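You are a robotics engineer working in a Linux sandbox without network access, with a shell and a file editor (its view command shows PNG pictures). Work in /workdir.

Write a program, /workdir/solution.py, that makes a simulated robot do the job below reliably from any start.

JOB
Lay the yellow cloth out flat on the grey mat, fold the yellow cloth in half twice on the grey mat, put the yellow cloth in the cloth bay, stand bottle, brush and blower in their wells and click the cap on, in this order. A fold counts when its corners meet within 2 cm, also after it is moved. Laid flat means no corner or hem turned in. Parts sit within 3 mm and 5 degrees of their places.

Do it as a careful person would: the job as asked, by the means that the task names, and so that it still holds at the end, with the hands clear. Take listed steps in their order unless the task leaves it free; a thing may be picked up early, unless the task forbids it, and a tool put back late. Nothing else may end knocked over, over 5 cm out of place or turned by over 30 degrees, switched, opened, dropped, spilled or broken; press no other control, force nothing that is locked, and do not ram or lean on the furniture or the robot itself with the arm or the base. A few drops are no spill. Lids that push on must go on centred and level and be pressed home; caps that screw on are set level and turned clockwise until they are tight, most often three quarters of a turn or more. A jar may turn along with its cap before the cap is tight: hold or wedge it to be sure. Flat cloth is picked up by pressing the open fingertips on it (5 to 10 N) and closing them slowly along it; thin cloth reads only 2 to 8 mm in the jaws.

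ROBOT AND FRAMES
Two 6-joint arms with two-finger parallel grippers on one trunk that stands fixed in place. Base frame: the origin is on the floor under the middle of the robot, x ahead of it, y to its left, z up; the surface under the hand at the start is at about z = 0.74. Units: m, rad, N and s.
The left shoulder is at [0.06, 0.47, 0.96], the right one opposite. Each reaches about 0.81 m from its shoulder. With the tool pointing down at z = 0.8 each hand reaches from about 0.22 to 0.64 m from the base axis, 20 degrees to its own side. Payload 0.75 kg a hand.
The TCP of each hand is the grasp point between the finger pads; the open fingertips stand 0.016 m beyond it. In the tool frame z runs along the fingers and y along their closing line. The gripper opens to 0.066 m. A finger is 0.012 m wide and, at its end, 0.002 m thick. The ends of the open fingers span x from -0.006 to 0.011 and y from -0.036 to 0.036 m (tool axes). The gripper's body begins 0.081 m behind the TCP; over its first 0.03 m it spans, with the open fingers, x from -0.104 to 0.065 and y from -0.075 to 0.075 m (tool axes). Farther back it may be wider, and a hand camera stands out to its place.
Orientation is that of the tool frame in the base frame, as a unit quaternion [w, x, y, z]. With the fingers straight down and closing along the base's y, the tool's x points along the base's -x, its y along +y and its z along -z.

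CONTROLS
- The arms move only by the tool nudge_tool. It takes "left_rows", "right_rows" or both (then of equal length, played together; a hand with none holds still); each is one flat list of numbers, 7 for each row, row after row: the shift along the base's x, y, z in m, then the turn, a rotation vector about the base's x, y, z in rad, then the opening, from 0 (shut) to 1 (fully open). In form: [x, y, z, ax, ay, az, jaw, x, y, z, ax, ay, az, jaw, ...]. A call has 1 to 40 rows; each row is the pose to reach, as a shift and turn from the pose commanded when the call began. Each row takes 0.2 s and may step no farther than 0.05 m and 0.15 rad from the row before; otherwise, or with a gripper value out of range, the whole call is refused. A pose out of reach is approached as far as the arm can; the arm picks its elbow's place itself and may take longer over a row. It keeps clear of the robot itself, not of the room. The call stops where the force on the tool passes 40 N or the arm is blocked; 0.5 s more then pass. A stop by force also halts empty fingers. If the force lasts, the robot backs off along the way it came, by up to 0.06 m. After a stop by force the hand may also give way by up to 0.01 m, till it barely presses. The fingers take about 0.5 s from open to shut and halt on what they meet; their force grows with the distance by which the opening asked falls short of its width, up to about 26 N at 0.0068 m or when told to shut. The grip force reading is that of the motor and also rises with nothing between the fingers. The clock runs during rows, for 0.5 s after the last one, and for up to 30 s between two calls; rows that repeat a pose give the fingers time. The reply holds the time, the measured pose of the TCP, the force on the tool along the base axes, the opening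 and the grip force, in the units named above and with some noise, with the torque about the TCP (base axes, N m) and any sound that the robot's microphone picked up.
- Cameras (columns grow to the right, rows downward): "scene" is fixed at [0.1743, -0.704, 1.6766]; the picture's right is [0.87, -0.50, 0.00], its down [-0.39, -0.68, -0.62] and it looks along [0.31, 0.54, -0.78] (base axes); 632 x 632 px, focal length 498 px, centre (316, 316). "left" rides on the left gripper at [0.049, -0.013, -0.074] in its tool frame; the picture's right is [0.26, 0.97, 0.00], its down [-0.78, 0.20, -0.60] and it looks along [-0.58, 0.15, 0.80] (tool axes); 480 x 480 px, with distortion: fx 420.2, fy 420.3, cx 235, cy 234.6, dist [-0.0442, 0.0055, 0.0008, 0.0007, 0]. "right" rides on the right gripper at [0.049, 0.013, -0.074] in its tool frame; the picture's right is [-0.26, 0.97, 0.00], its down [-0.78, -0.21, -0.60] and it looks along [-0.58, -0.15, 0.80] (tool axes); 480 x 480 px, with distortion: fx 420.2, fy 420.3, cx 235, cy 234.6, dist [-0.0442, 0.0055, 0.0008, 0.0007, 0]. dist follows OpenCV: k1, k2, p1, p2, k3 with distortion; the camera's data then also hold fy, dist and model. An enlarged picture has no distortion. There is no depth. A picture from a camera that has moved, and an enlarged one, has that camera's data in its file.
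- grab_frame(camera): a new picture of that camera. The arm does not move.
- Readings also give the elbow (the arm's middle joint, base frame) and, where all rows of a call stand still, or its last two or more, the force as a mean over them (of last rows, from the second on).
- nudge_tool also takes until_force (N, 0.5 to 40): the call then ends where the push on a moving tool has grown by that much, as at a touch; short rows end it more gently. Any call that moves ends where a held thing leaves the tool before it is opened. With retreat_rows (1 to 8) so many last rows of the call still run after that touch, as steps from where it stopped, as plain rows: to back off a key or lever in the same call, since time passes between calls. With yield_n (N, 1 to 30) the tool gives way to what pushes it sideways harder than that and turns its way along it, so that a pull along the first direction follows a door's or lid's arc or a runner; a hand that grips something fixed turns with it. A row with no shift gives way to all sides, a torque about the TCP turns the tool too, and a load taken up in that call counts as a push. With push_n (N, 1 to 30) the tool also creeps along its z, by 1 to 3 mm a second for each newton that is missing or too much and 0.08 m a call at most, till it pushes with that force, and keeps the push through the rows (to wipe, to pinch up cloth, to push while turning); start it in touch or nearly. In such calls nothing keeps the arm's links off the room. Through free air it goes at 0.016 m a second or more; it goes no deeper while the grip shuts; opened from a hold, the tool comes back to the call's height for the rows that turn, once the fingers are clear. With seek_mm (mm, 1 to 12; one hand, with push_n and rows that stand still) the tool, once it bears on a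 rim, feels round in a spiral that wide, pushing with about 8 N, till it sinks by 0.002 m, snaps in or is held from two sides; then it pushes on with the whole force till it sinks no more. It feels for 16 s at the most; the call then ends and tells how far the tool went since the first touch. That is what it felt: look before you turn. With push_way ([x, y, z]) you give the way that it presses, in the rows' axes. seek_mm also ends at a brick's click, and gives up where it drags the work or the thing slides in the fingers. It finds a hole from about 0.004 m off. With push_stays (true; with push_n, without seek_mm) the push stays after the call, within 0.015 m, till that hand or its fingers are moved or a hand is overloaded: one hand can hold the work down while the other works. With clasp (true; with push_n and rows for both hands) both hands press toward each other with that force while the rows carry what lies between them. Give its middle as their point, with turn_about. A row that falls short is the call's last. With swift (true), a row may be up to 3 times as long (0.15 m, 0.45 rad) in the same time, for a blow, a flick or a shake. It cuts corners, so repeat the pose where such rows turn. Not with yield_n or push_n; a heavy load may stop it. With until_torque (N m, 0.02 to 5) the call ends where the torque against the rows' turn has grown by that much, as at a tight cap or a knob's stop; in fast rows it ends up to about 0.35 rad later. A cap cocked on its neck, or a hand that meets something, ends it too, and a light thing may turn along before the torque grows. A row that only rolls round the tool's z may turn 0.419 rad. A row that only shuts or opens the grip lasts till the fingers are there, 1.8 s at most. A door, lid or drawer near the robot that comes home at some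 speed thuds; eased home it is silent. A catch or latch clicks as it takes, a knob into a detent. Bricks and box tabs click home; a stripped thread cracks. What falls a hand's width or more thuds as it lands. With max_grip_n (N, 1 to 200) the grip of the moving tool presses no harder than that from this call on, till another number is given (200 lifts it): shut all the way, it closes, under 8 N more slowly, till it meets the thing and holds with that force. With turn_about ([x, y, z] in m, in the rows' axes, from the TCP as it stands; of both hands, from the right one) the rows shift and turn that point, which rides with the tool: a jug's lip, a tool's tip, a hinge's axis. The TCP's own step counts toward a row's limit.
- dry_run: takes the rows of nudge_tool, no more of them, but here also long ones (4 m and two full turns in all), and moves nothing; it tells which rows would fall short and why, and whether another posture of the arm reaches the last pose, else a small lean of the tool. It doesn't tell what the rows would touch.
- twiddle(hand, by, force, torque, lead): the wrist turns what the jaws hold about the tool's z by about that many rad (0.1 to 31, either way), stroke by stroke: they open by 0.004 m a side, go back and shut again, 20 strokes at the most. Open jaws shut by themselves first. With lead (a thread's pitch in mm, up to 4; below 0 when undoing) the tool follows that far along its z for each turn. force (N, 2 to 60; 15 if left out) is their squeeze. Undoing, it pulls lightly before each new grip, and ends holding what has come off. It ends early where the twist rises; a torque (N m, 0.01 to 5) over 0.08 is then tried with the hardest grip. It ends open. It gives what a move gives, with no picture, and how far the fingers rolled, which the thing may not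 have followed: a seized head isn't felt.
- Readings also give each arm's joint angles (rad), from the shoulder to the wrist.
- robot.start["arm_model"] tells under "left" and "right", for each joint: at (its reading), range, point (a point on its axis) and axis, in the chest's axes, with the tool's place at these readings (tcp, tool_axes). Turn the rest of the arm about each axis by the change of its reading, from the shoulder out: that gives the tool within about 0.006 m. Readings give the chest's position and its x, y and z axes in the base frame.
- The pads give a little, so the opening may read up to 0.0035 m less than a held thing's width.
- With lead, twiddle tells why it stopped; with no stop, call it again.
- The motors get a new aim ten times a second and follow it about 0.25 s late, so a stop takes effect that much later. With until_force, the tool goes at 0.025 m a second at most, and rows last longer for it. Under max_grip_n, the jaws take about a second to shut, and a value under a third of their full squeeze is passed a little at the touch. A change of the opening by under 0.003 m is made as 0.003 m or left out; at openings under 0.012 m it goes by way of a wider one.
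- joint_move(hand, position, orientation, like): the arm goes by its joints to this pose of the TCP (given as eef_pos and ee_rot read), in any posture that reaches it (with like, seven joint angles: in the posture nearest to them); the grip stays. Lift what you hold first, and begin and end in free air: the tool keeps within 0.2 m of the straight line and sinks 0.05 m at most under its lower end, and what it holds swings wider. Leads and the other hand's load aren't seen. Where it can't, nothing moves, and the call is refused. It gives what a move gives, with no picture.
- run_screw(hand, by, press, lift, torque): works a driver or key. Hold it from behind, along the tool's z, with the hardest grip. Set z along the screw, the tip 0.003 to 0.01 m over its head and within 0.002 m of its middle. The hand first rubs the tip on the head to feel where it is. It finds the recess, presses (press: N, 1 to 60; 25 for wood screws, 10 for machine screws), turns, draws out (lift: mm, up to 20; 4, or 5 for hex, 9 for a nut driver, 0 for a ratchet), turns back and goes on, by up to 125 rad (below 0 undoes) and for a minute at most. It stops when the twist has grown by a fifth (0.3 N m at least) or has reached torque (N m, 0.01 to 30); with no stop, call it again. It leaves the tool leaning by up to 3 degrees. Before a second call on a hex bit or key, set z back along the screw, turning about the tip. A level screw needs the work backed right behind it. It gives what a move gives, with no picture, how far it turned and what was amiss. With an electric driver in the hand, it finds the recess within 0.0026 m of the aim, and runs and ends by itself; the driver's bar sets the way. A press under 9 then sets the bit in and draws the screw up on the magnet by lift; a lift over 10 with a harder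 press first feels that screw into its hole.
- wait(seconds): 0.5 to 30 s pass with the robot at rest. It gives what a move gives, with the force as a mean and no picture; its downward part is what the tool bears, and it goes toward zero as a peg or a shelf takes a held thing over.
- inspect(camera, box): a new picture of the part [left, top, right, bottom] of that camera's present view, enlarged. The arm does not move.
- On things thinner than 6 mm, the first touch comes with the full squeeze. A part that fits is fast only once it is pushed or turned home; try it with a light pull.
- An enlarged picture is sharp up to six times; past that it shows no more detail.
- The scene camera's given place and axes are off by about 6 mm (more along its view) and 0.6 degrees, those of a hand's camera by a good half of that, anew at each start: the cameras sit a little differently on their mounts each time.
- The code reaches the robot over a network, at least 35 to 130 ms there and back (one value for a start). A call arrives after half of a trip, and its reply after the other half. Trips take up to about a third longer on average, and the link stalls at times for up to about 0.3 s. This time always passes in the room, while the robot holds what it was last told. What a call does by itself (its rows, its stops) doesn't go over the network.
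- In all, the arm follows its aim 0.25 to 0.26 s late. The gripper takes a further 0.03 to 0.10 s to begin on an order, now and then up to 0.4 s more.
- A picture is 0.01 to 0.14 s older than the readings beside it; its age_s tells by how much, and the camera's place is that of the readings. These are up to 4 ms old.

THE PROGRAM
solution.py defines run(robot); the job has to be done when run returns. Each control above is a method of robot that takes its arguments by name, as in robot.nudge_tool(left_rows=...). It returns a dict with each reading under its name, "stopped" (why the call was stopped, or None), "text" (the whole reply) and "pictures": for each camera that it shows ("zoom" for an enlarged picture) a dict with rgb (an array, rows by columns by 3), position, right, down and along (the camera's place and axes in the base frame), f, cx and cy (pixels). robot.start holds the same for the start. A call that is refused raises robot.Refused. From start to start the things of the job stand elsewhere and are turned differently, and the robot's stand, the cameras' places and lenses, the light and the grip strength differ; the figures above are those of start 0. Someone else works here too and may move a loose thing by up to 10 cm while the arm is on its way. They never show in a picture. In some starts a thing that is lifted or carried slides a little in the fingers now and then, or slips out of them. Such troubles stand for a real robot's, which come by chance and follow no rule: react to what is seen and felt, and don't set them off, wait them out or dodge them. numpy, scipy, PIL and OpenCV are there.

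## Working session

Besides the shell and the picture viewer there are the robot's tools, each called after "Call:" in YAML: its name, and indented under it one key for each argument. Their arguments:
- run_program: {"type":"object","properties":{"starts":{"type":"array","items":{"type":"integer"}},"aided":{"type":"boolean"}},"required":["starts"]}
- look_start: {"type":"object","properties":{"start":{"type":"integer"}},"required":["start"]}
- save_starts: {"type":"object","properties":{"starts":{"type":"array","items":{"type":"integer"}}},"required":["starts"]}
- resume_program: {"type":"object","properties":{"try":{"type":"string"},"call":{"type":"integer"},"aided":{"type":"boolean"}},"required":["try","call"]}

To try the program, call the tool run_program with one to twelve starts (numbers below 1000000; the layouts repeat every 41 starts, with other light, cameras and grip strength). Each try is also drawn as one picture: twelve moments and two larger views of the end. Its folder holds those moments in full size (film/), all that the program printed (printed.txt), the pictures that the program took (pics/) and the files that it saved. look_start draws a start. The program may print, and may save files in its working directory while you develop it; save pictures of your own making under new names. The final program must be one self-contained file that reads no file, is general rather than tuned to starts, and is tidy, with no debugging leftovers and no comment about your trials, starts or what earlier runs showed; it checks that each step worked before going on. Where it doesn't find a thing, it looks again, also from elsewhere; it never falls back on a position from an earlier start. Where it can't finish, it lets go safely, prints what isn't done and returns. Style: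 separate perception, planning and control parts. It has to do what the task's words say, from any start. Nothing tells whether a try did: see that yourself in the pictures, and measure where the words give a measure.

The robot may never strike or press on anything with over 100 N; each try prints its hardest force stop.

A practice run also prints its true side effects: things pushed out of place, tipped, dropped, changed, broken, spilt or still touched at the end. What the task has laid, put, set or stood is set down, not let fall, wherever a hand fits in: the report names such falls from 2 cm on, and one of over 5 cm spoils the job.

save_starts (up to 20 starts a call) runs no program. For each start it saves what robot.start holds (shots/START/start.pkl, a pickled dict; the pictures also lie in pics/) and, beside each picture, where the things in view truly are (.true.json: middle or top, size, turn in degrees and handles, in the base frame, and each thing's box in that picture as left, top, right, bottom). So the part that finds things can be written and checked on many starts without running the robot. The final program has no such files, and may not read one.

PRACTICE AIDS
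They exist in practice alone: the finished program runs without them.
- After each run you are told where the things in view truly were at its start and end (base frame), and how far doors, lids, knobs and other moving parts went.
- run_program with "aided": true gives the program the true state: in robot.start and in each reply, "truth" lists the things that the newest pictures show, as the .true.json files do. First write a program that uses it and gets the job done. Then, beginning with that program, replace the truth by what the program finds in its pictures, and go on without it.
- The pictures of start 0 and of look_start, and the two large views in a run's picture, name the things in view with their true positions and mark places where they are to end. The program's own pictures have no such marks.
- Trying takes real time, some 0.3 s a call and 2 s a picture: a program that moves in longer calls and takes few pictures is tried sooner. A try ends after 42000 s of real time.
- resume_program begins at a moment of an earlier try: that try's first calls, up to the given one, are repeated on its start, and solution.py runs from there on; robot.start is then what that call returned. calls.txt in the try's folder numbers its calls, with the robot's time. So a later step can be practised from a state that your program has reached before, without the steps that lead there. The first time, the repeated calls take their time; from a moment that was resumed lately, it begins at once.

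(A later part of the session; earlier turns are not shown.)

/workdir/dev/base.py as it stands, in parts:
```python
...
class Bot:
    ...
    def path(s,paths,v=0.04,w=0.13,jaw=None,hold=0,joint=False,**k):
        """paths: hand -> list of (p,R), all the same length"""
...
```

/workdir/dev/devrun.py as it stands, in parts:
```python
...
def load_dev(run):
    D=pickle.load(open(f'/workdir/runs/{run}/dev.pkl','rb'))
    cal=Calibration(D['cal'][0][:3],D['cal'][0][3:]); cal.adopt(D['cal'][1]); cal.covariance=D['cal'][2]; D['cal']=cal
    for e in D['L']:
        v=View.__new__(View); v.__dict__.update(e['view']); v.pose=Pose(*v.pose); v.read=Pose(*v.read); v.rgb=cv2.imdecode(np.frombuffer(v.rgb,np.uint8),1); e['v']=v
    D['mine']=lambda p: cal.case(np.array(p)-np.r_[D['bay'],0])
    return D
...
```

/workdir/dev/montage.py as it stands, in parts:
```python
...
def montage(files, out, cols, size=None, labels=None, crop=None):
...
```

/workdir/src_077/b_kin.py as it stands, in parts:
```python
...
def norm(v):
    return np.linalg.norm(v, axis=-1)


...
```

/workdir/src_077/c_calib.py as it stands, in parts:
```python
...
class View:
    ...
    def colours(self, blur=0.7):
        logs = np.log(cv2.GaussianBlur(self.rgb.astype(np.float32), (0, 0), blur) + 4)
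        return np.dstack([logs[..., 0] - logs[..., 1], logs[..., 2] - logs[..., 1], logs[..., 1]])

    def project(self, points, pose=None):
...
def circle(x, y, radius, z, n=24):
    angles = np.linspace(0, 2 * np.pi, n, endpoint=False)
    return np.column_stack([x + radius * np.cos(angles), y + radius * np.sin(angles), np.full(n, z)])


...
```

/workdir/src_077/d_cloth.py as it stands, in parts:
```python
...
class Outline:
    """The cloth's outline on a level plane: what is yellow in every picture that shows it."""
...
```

View /tmp/a.png

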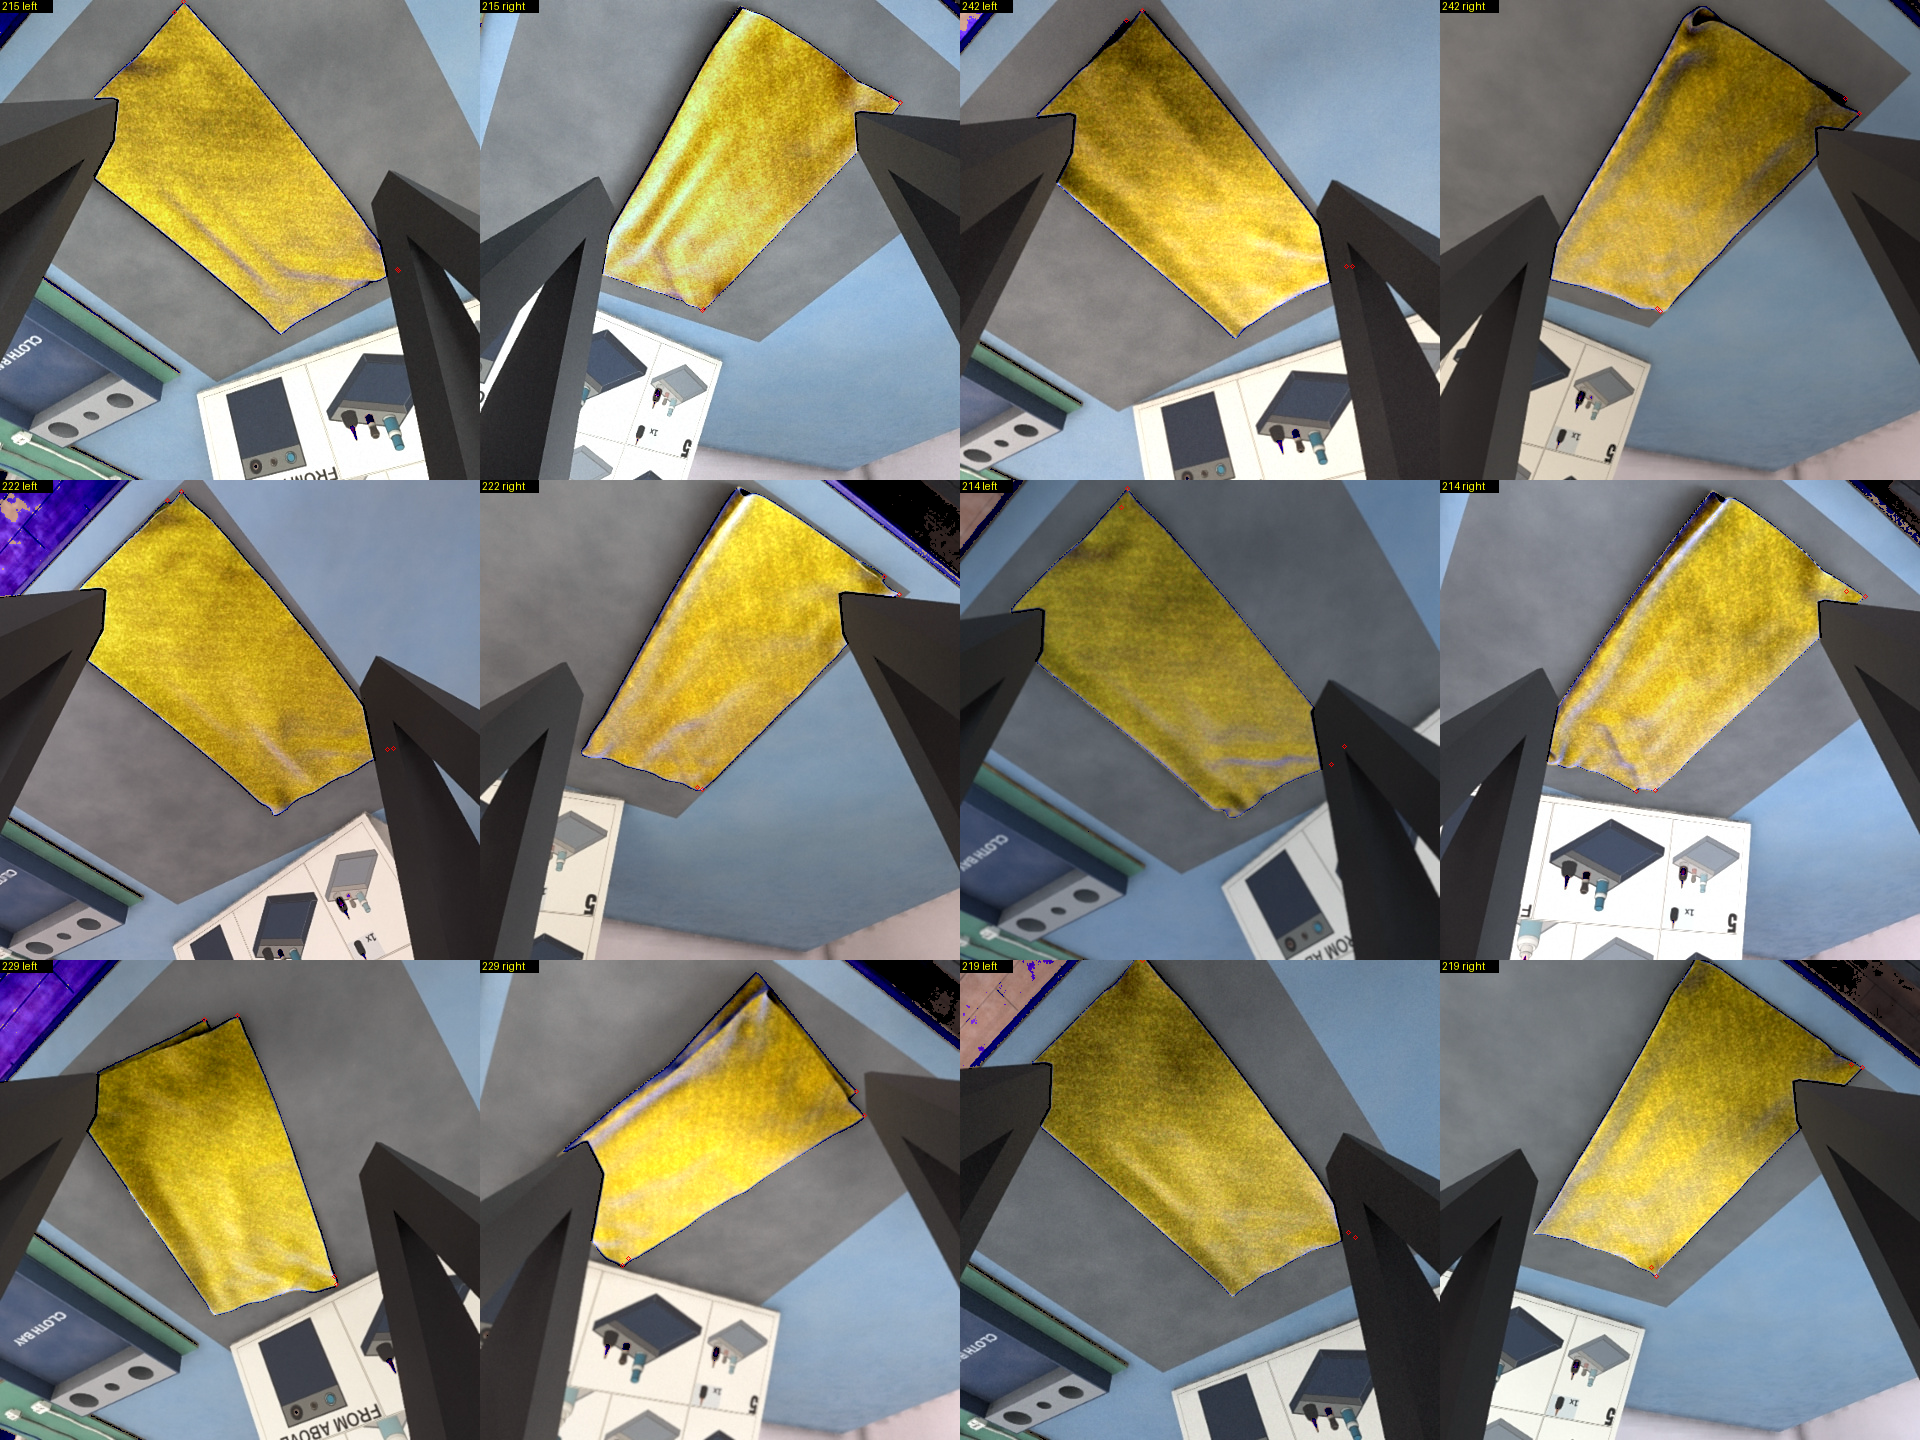

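```bash
cd /workdir/runs; for s in 208 212 214 215 219 222 231 242; do echo == $s; grep -E "clamped: depth|down far|out far|LAYERS|clamped square" 078_start$s/log.txt | cut -d' ' -f3- | sed 's/, /,/g' | cut -c1-200; done; grep -A8 "FLAT after" 078_start208/log.txt | cut -c1-230;  grep -A8 "FLAT after" 078_start231/log.txt | cut -c1-230
```

```text
== 208
clamped: depth 19 moved [[7,-16,11],[5,-2,5]] near-tip [[-10,9,3],[-22,9,0]] 0.0031
down far [[5,1,2],[-5,-1,13]] near [[-8,-15,20],[0,-14,21]] near-tip [[8,9,6],[16,10,7]] [0.0029,0.0022]
out far [[5,0,1],[-5,0,8]] near [[-11,1,13],[2,-5,6]] near-tip [[21,-5,-48],[34,-11,-55]] [0.0167,0.016]
clamped square 0.004 moved [[-6,2,0],[-5,1,1],[-1,0,-3],[-3,-1,1]]
LAYERS released tip [-57,-73,80] diag 0.93 189 z 14 [[-6,7,9],[-9,3,8],[-10,-8,4]] 16
== 212
clamped: depth 14 moved [[6,4,2],[2,1,-1]] near-tip [[-21,7,-6],[-23,7,4]] 0.0024
down far [[1,-2,1],[-1,2,3]] near [[-12,-13,31],[-6,-9,25]] near-tip [[10,3,17],[16,8,11]] [0.0024,0.0019]
out far [[0,-2,1],[0,2,2]] near [[2,-11,22],[1,0,9]] near-tip [[47,-41,-43],[47,-30,-56]] [0.0168,0.0168]
clamped square 0.0054 moved [[-6,5,0],[-7,4,0],[-8,9,-2],[-6,4,0]]
LAYERS released tip [-49,-74,77] diag 0.82 183 z 14 [[-3,-1,1],[-4,-6,13],[-2,-7,6]] 15
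== 214
clamped: depth 14 moved [[4,-2,1],[6,0,13]] near-tip [[-15,2,-7],[-19,18,10]] 0.0022
down far [[4,-11,5],[-4,11,1]] near [[-15,-14,21],[-14,9,29]] near-tip [[14,-8,7],[14,15,15]] [0.0022,0.0022]
out far [[4,-11,3],[-4,11,1]] near [[-11,12,7],[-6,23,1]] near-tip [[27,-31,-61],[32,-20,-67]] [0.0163,0.0165]
clamped square 0.0053 moved [[-3,-1,0],[-4,-2,0],[-5,-1,1],[0,-4,0]]
LAYERS released tip [-49,-73,78] diag 0.80 161 z 15 [[4,20,-2],[-1,28,4],[13,22,-2]] 29
== 215
clamped: depth 14 moved [[8,3,12],[9,2,24]] near-tip [[-19,14,3],[-19,23,15]] 0.0024
down far [[0,1,8],[0,-1,10]] near [[-2,-10,32],[-11,8,34]] near-tip [[18,2,17],[9,20,19]] [0.0024,0.002]
out far [[0,1,5],[0,-1,7]] near [[2,10,14],[0,19,5]] near-tip [[38,-24,-55],[36,-15,-64]] [0.0167,0.0169]
clamped square 0.0042 moved [[-7,2,1],[-7,3,0],[-12,3,-1],[-6,0,1]]
LAYERS released tip [-49,-73,79] diag 0.81 179 z 17 [[-3,-3,0],[4,6,5],[11,3,2]] 15
== 219
clamped: depth 14 moved [[4,1,13],[5,-1,13]] near-tip [[-18,12,6],[-22,14,13]] 0.0026
down far [[1,-3,4],[-1,3,11]] near [[-5,-9,29],[-10,1,31]] near-tip [[19,10,14],[13,19,16]] [0.0024,0.002]
out far [[1,-3,3],[-1,3,8]] near [[0,6,12],[-8,13,9]] near-tip [[46,-20,-53],[39,-13,-56]] [0.0169,0.0161]
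clamped square 0.0055 moved [[-7,5,0],[-6,5,-1],[-8,4,2],[-6,3,1]]
LAYERS released tip [-71,-72,73] diag 0.70 200 z 16 [[-4,1,1],[-3,-1,9],[4,-2,4]] 10
== 222
clamped: depth 14 moved [[-3,-7,0],[-9,-15,-5]] near-tip [[-23,0,-3],[-27,6,3]] 0.003
down far [[0,-3,1],[0,3,10]] near [[-5,-14,28],[0,-6,25]] near-tip [[18,2,12],[23,11,9]] [0.0027,0.0019]
out far [[0,-3,1],[0,3,4]] near [[3,-9,15],[7,3,22]] near-tip [[46,-40,-52],[51,-28,-45]] [0.0163,0.0167]
clamped square 0.0053 moved [[-6,0,0],[-7,-1,-1],[-6,1,-2],[-4,-1,-1]]
LAYERS released tip [-60,-73,77] diag 0.78 180 z 13 [[2,-1,2],[1,-11,9],[14,-8,17]] 24
== 231
clamped: depth 14 moved [[3,-4,18],[4,0,10]] near-tip [[-16,18,9],[-23,10,7]] 0.0024
down far [[2,-3,3],[-2,3,3]] near [[-7,-3,30],[-3,-3,25]] near-tip [[15,12,16],[19,12,11]] [0.0024,0.0024]
out far [[3,-3,3],[-3,3,3]] near [[-10,20,5],[8,0,4]] near-tip [[30,-13,-60],[48,-33,-61]] [0.0168,0.0164]
clamped square 0.0056 moved [[-4,3,-1],[-4,2,0],[-9,1,0],[-5,2,0]]
LAYERS released tip [-72,-71,75] diag 0.64 204 z 13 [[-7,4,2],[-1,22,3],[0,-8,3]] 30
== 242
clamped: depth 14 moved [[9,1,4],[5,0,10]] near-tip [[-15,3,-4],[-16,18,9]] 0.0023
down far [[-1,-2,2],[1,2,5]] near [[-5,-19,18],[-13,-2,28]] near-tip [[21,-2,4],[12,16,14]] [0.0023,0.0025]
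out far [[-1,-2,1],[1,2,2]] near [[-1,-6,9],[-4,9,5]] near-tip [[41,-37,-56],[39,-22,-60]] [0.0166,0.0166]
clamped square 0.0061 moved [[-1,-1,0],[-1,-1,0],[-3,1,1],[-1,-1,-1]]
LAYERS released tip [-60,-72,78] diag 0.78 187 z 15 [[0,-1,1],[-7,-4,8],[0,1,3]] 11
[217 360] FLAT after 292 0.98 sides [313, 316, 311, 314] skew 0.9 z [6, 7, 4, 3] at [472, -64] 217
[220 366] pinch {'l': ([474, 83, 740], (-1.58), (0.0), 0.55), 'r': ([471, -209, 740], (-1.58), (0.0), 0.55)}
[226 375] pinched {'l': (2, 98, [476, 79, 743], 0.0023), 'r': (1, 141, [476, -206, 742], 0.0023)} ([[333, -225, 744], [617, -205, 747], [570, 107, 742], [331, 93, 744]], 0.84)
[228 382] carried {'l': (2, 133, [306, 54, 919], 0.0023), 'r': (1, 133, [594, 51, 922], 0.0023)} ([[619, 56, 789], [608, 71, 791], [291, 59, 786], [303, 59, 772]], 0.1)
[229 383] hang {'l': (2, 134, [306, 53, 919], 0.0023), 'r': (1, 132, [594, 51, 921], 0.0023)} ([[618, 57, 789], [607, 70, 791], [291, 60, 786], [302, 60, 772]], 0.1)
[231 387] carried {'l': (2, 129, [305, -125, 751], 0.0023), 'r': (1, 142, [598, -127, 749], 0.0023)} ([[613, 14, 744], [604, 14, 751], [288, 2, 745], [297, 14, 742]], 0.48)
[233 390] released ([[596, 4, 744], [587, 5, 751], [271, 3, 745], [281, 16, 742]], 0.49)
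[240 399] outline area 0.51 ([[595, 4, 744], [587, 5, 751], [271, 3, 745], [281, 16, 742]], 0.51) [((0.88), 2, 142), ((1.0), 0, 158), ((1.0), 0, 6), ((0.21), 3, 6)]
[240 399]    sheet [314, 157, 321, 155] ragged 7 blunt [3, 5, 0, 8]
[139 237] FLAT after 173 0.99 sides [313, 317, 312, 308] skew -0.5 z [1, 5, 14, 8] at [420, -149] 139
[142 246] pinch {'l': ([424, -2, 740], (-1.58), (0.2), 0.55), 'r': ([421, -293, 740], (-1.58), (0.0), 0.55)}
[147 253] pinched {'l': (3, 123, [429, -7, 744], 0.0022), 'r': (1, 142, [423, -290, 741], 0.0022)} ([[565, -306, 743], [281, -303, 741], [287, 13, 745], [550, 10, 752]], 0.87)
[149 260] carried {'l': (3, 134, [290, 53, 916], 0.0022), 'r': (0, 132, [581, 50, 922], 0.0022)} ([[600, 67, 793], [603, 64, 787], [289, 65, 769], [286, 80, 785]], 0.12)
[150 262] hang {'l': (3, 134, [291, 53, 916], 0.0022), 'r': (0, 132, [580, 50, 921], 0.0022)} ([[599, 66, 791], [602, 63, 785], [288, 62, 769], [285, 78, 785]], 0.12)
[152 266] carried {'l': (3, 120, [293, -127, 753], 0.0022), 'r': (1, 141, [586, -124, 753], 0.0022)} ([[590, 20, 747], [595, 16, 744], [279, 7, 742], [272, -8, 755]], 0.47)
[154 269] released ([[588, 17, 747], [593, 13, 744], [280, 15, 741], [271, 3, 747]], 0.49)
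[160 278] outline area 0.51 ([[588, 17, 747], [592, 13, 744], [279, 15, 741], [271, 3, 747]], 0.49) [((0.6), 3, 132), ((1.0), 1, 157), ((1.0), 1, 6), ((0.74), 2, 4)]
[160 278]    sheet [318, 166, 318, 147] ragged 8 blunt [8, 1, 1, 5]
```

```bash
cd /workdir/dev; python - <<'EOF'
import sys; sys.path.insert(0,'/workdir/dev')
from devrun import *
T=[];N=[]
for s in (208,212,214,215,219,222,231,242):
    D=load_dev(f'078_start{s}'); ev=[e for e in D['events'] if e['kind']=='fold'][0]
    L=[e for e in D['L'] if e['stage']=='f2' and e['v'].camera=='left']
    print(s,[round(e['clock']) for e in L])
    i=[k for k,e in enumerate(L) if any('meet:' in l and l.startswith('[%d '%e['n']) for l in open(f'/workdir/runs/078_start{s}/log.txt'))][0]
    for e in (L[i-1],L[i],L[i+2]):
        v=e['v']; im=v.rgb.copy(); C=D['mine'](e['truth']['yellow cloth']['own_corners'])
        for k in range(4):
            p=v.project(C[k])
            if np.all(np.abs(p)<2000): cv2.circle(im,tuple(np.round(p).astype(int).tolist()),3,(255,0,0) if k in ev['near'] else (0,0,255),1)
        T.append(im); N.append(f'{s} {e["clock"]:.0f}')
montage(T,'/tmp/a.png',6,330,N)
EOF
```

```text
208 [427, 431, 450, 453, 462, 477, 477]
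212 [551, 555, 575, 577, 586, 600, 600]
214 [335, 340, 360, 362, 372, 386, 386]
215 [372, 376, 396, 398, 408, 422, 422]
219 [262, 267, 286, 288, 297, 311, 311]
222 [602, 614, 618, 638, 640, 648, 663, 663]
231 [299, 303, 323, 325, 334, 348, 348]
242 [462, 466, 484, 486, 495, 509, 509]
```

View /tmp/a.png

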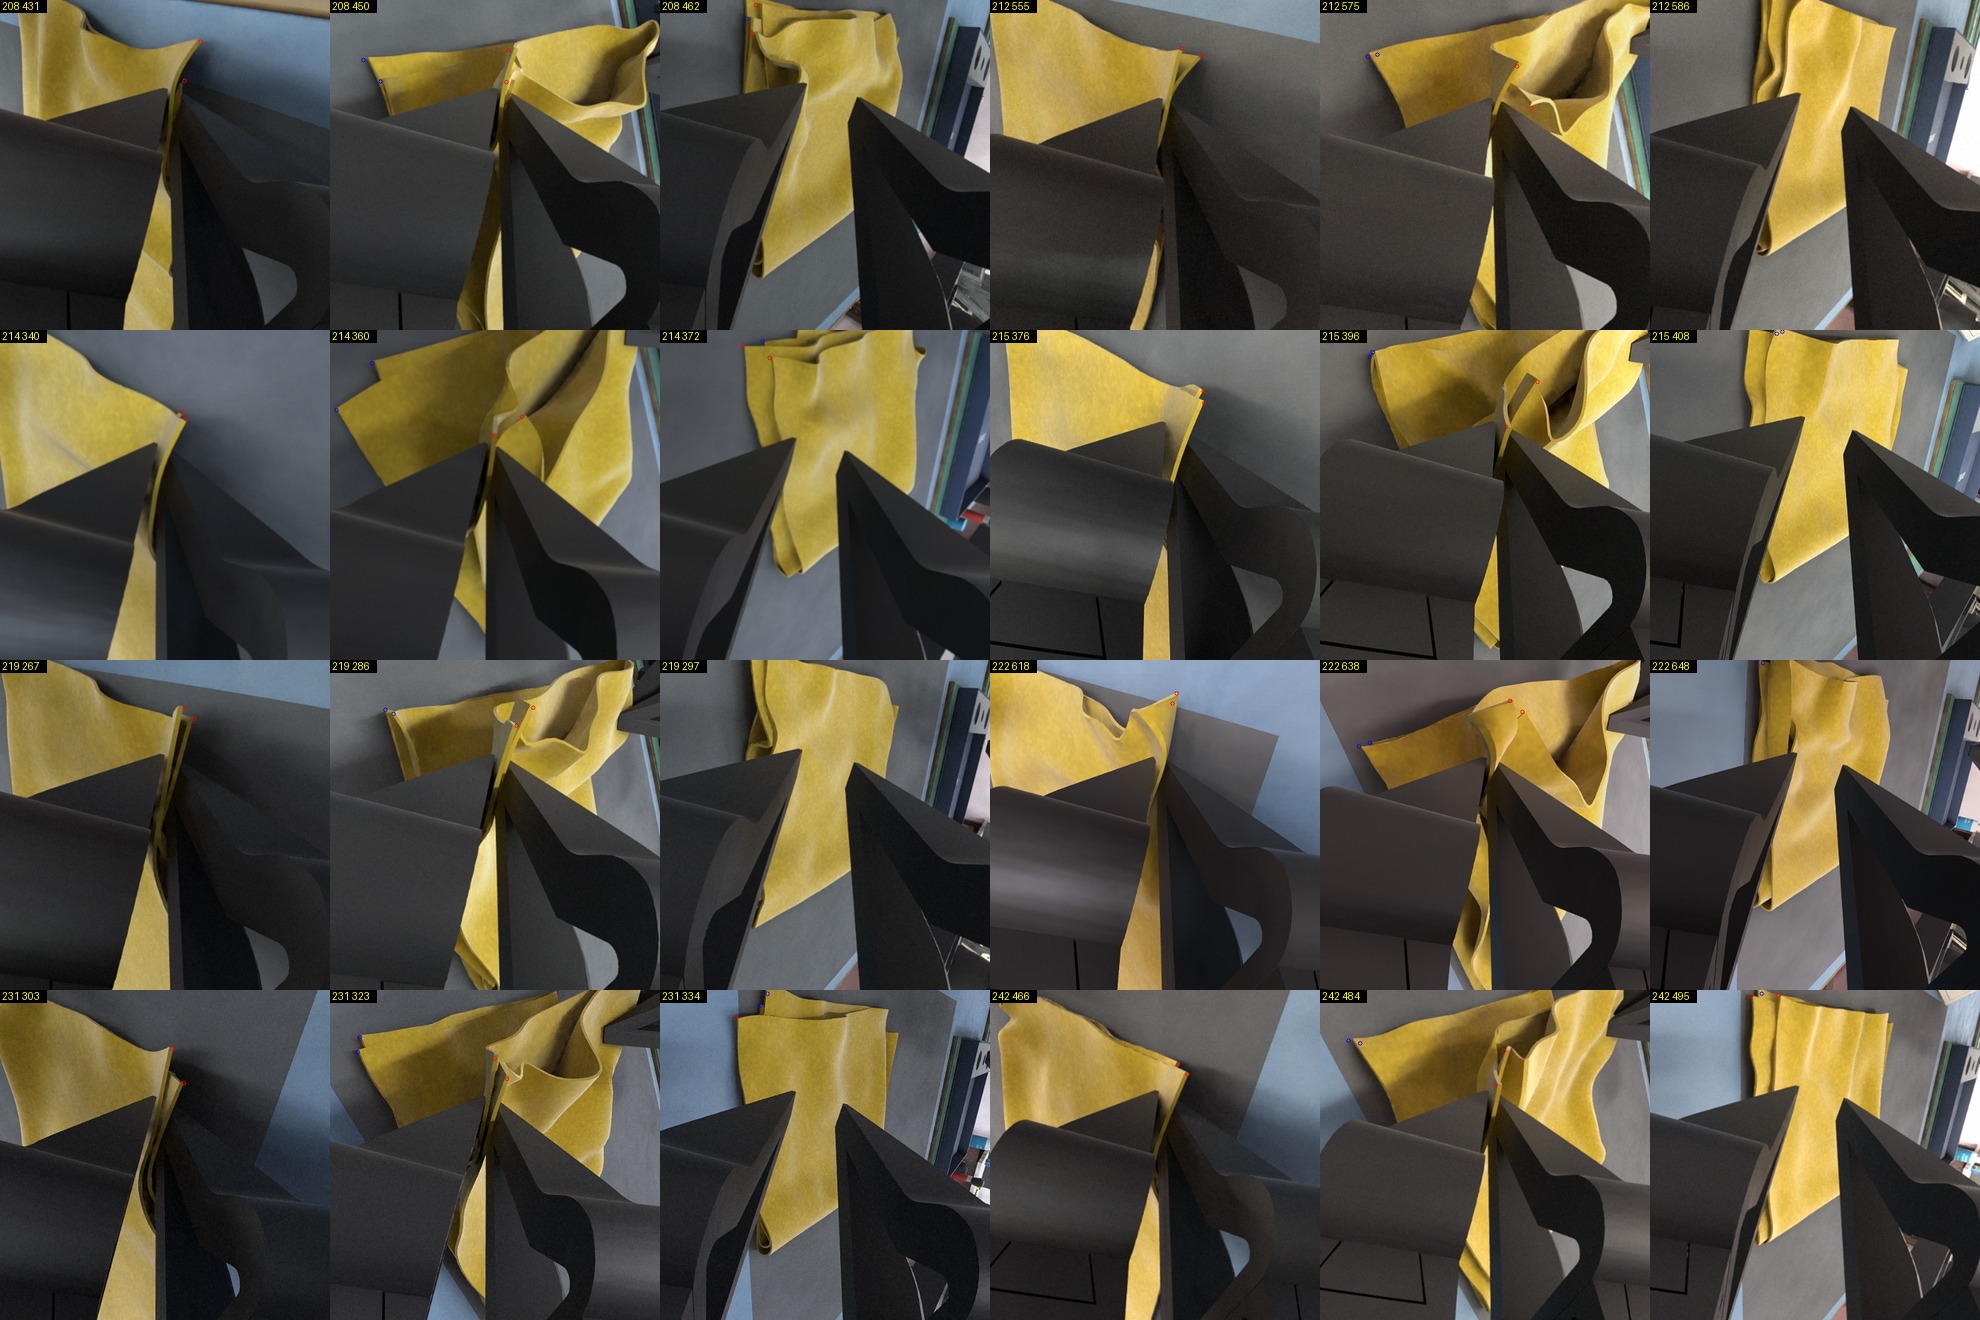

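```bash
cd /workdir/dev; python tops.py /tmp/a.png 6 330 078_239:130:470 078_226:130:460 078_242:165:290 078_217:190:200
```

```text
25
```

View /tmp/a.png

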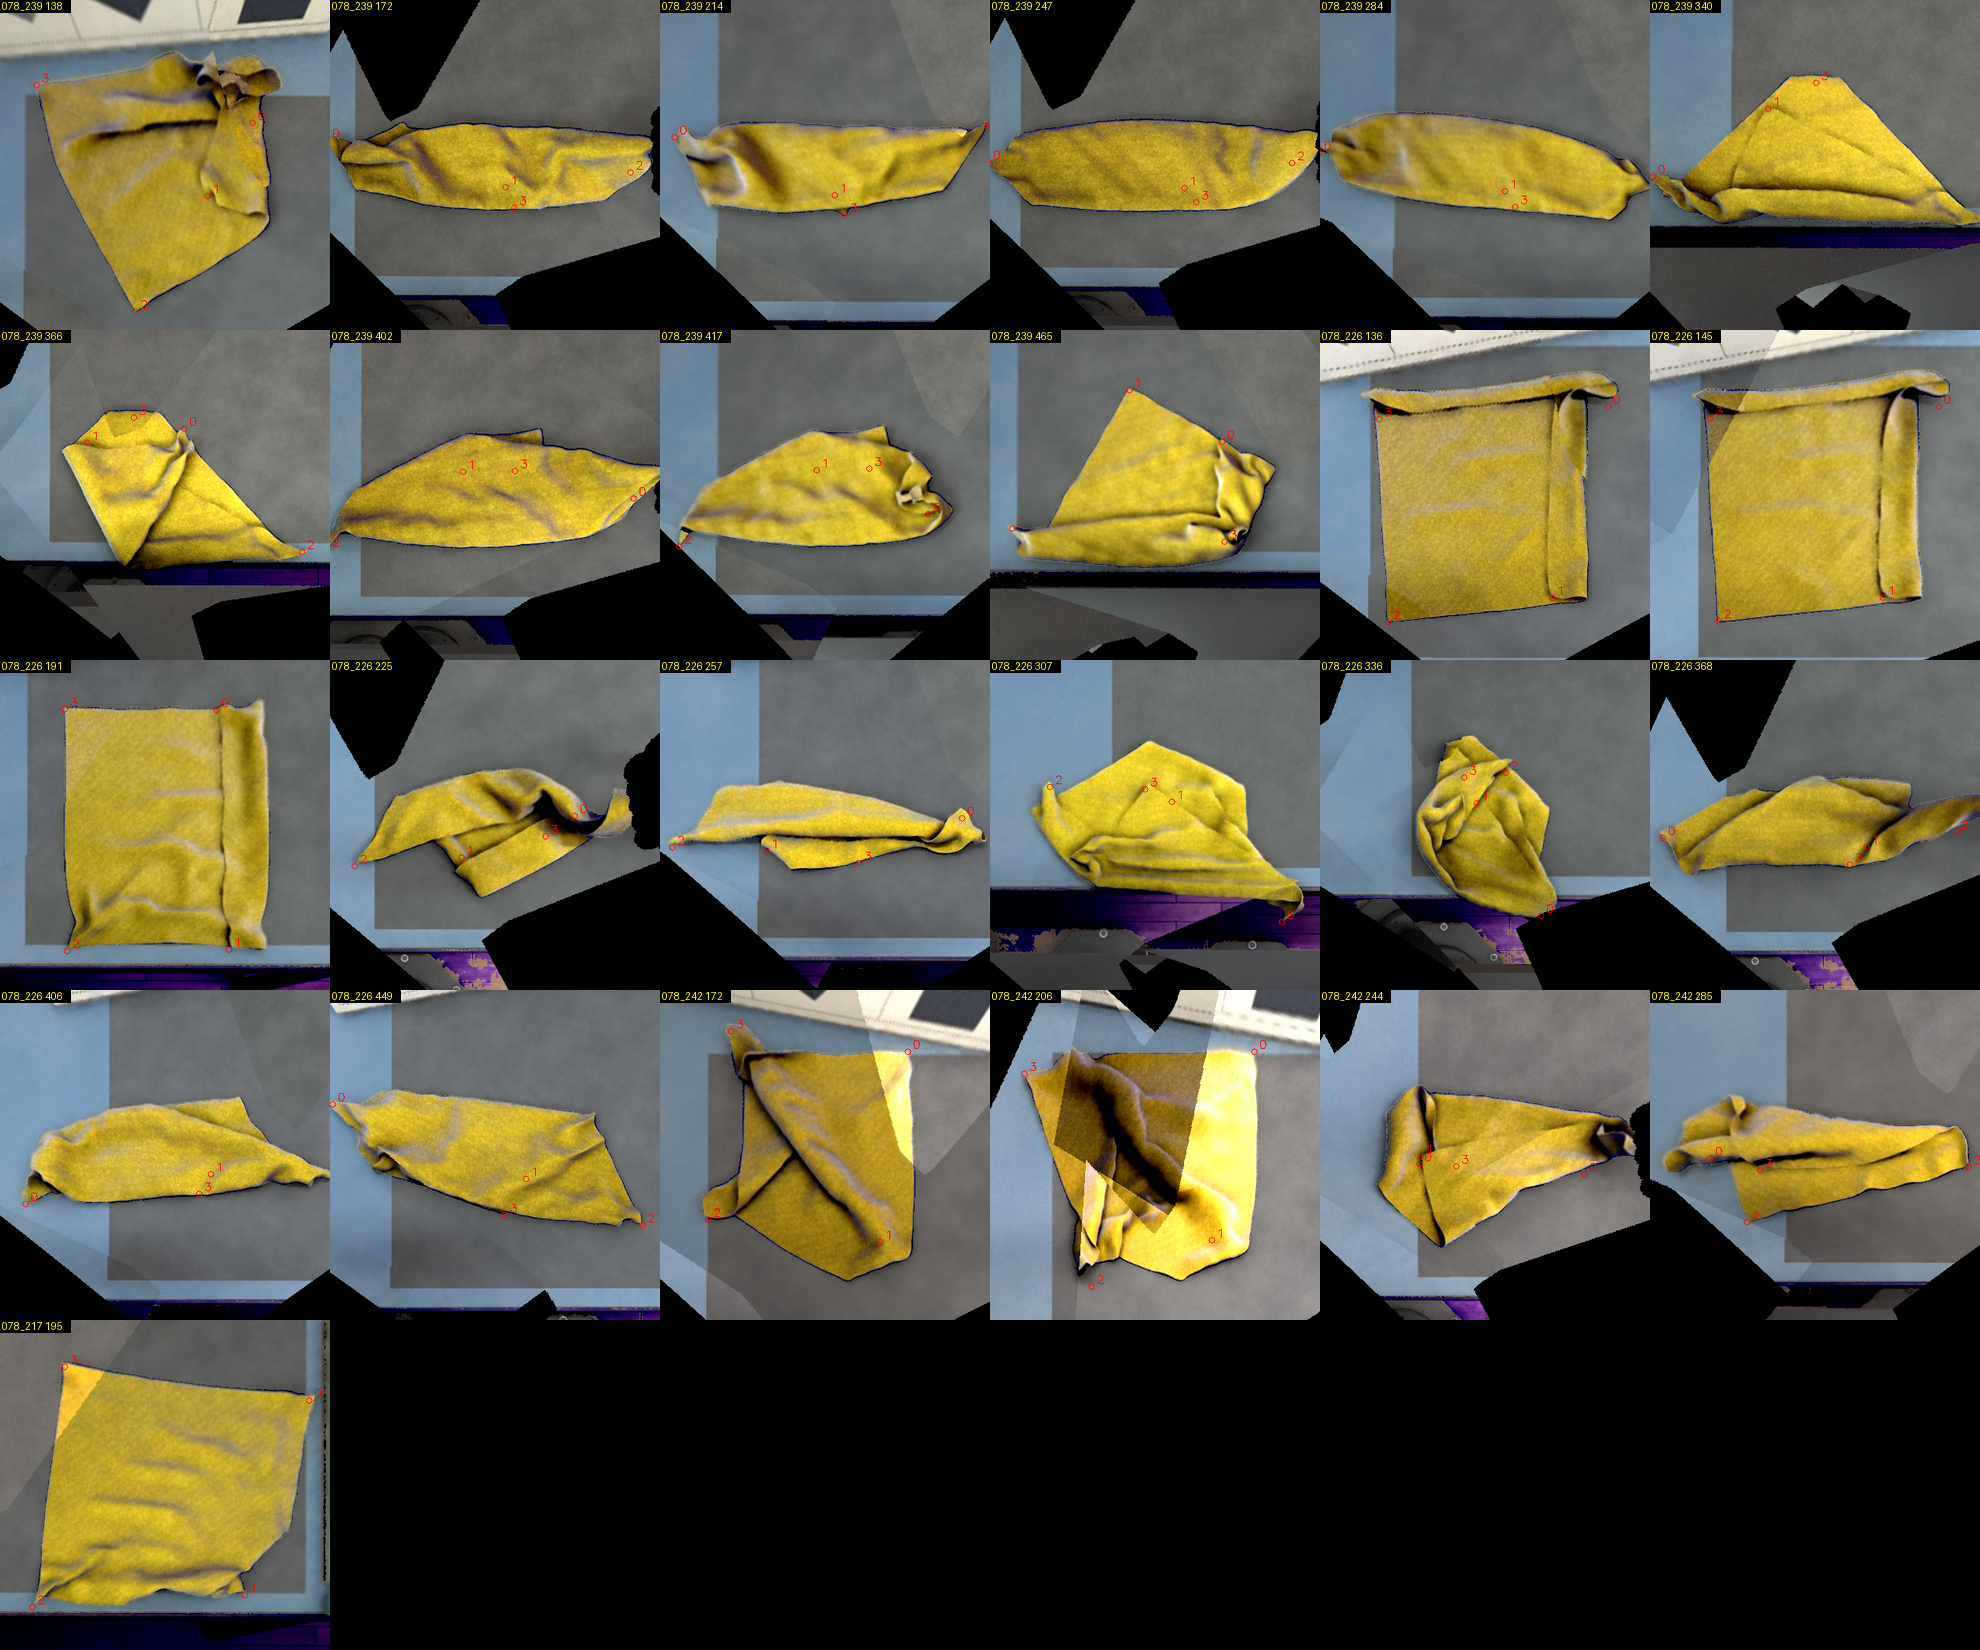

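```bash
cd /workdir/dev; python - <<'EOF'
import sys,re; sys.path.insert(0,'/workdir/dev')
from devrun import *
T=[];N=[]
for s in (217,226,239,222,208,212):
    D=load_dev(f'078_start{s}')
    for l in open(f'/workdir/runs/078_start{s}/log.txt'):
        if 'FAILED spread the corner is no longer' in l:
            n=int(l[1:].split()[0]); e=[e for e in D['L'] if e['n']<=n][-1]; v=e['v']; im=v.rgb.copy(); o=Outline([v],D['cal'])
            if o.found:
                for p in v.project(o.points[::2]): cv2.circle(im,tuple(np.round(p).astype(int).tolist()),1,(255,0,0),-1)
            c=v.colours()[200:280,200:280].reshape(-1,3).mean(0)
            T.append(im); N.append(f'{s} {e["clock"]:.0f} {v.camera} {o.found} {np.round(c,2)}')
for s,ts in ((208,(238,260)),(212,(321,343))):
    D=load_dev(f'078_start{s}')
    for ev in [e for e in D['events'] if e['kind']=='ears']:
        L=[e for e in D['L'] if e['n']<=ev['n']][-len(ev['angles']):]
        if min(abs(L[-1]['clock']-t) for t in ts)>3: continue
        for e,(p,c,a) in zip(L,ev['angles']):
            if p==32:
                v=e['v']; im=v.rgb.copy(); k=norm(ev['C']-ev['rim'][p]).argmin(); cv2.circle(im,tuple(np.round(v.project(ev['C'][k])).astype(int).tolist()),5,(255,0,0),1); T.append(im); N.append(f'{s} {e["clock"]:.0f} {c} {a and round(np.degrees(a))}')
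montage(T,'/tmp/a.png',5,380,N)
EOF
```

```text
(no output)
```

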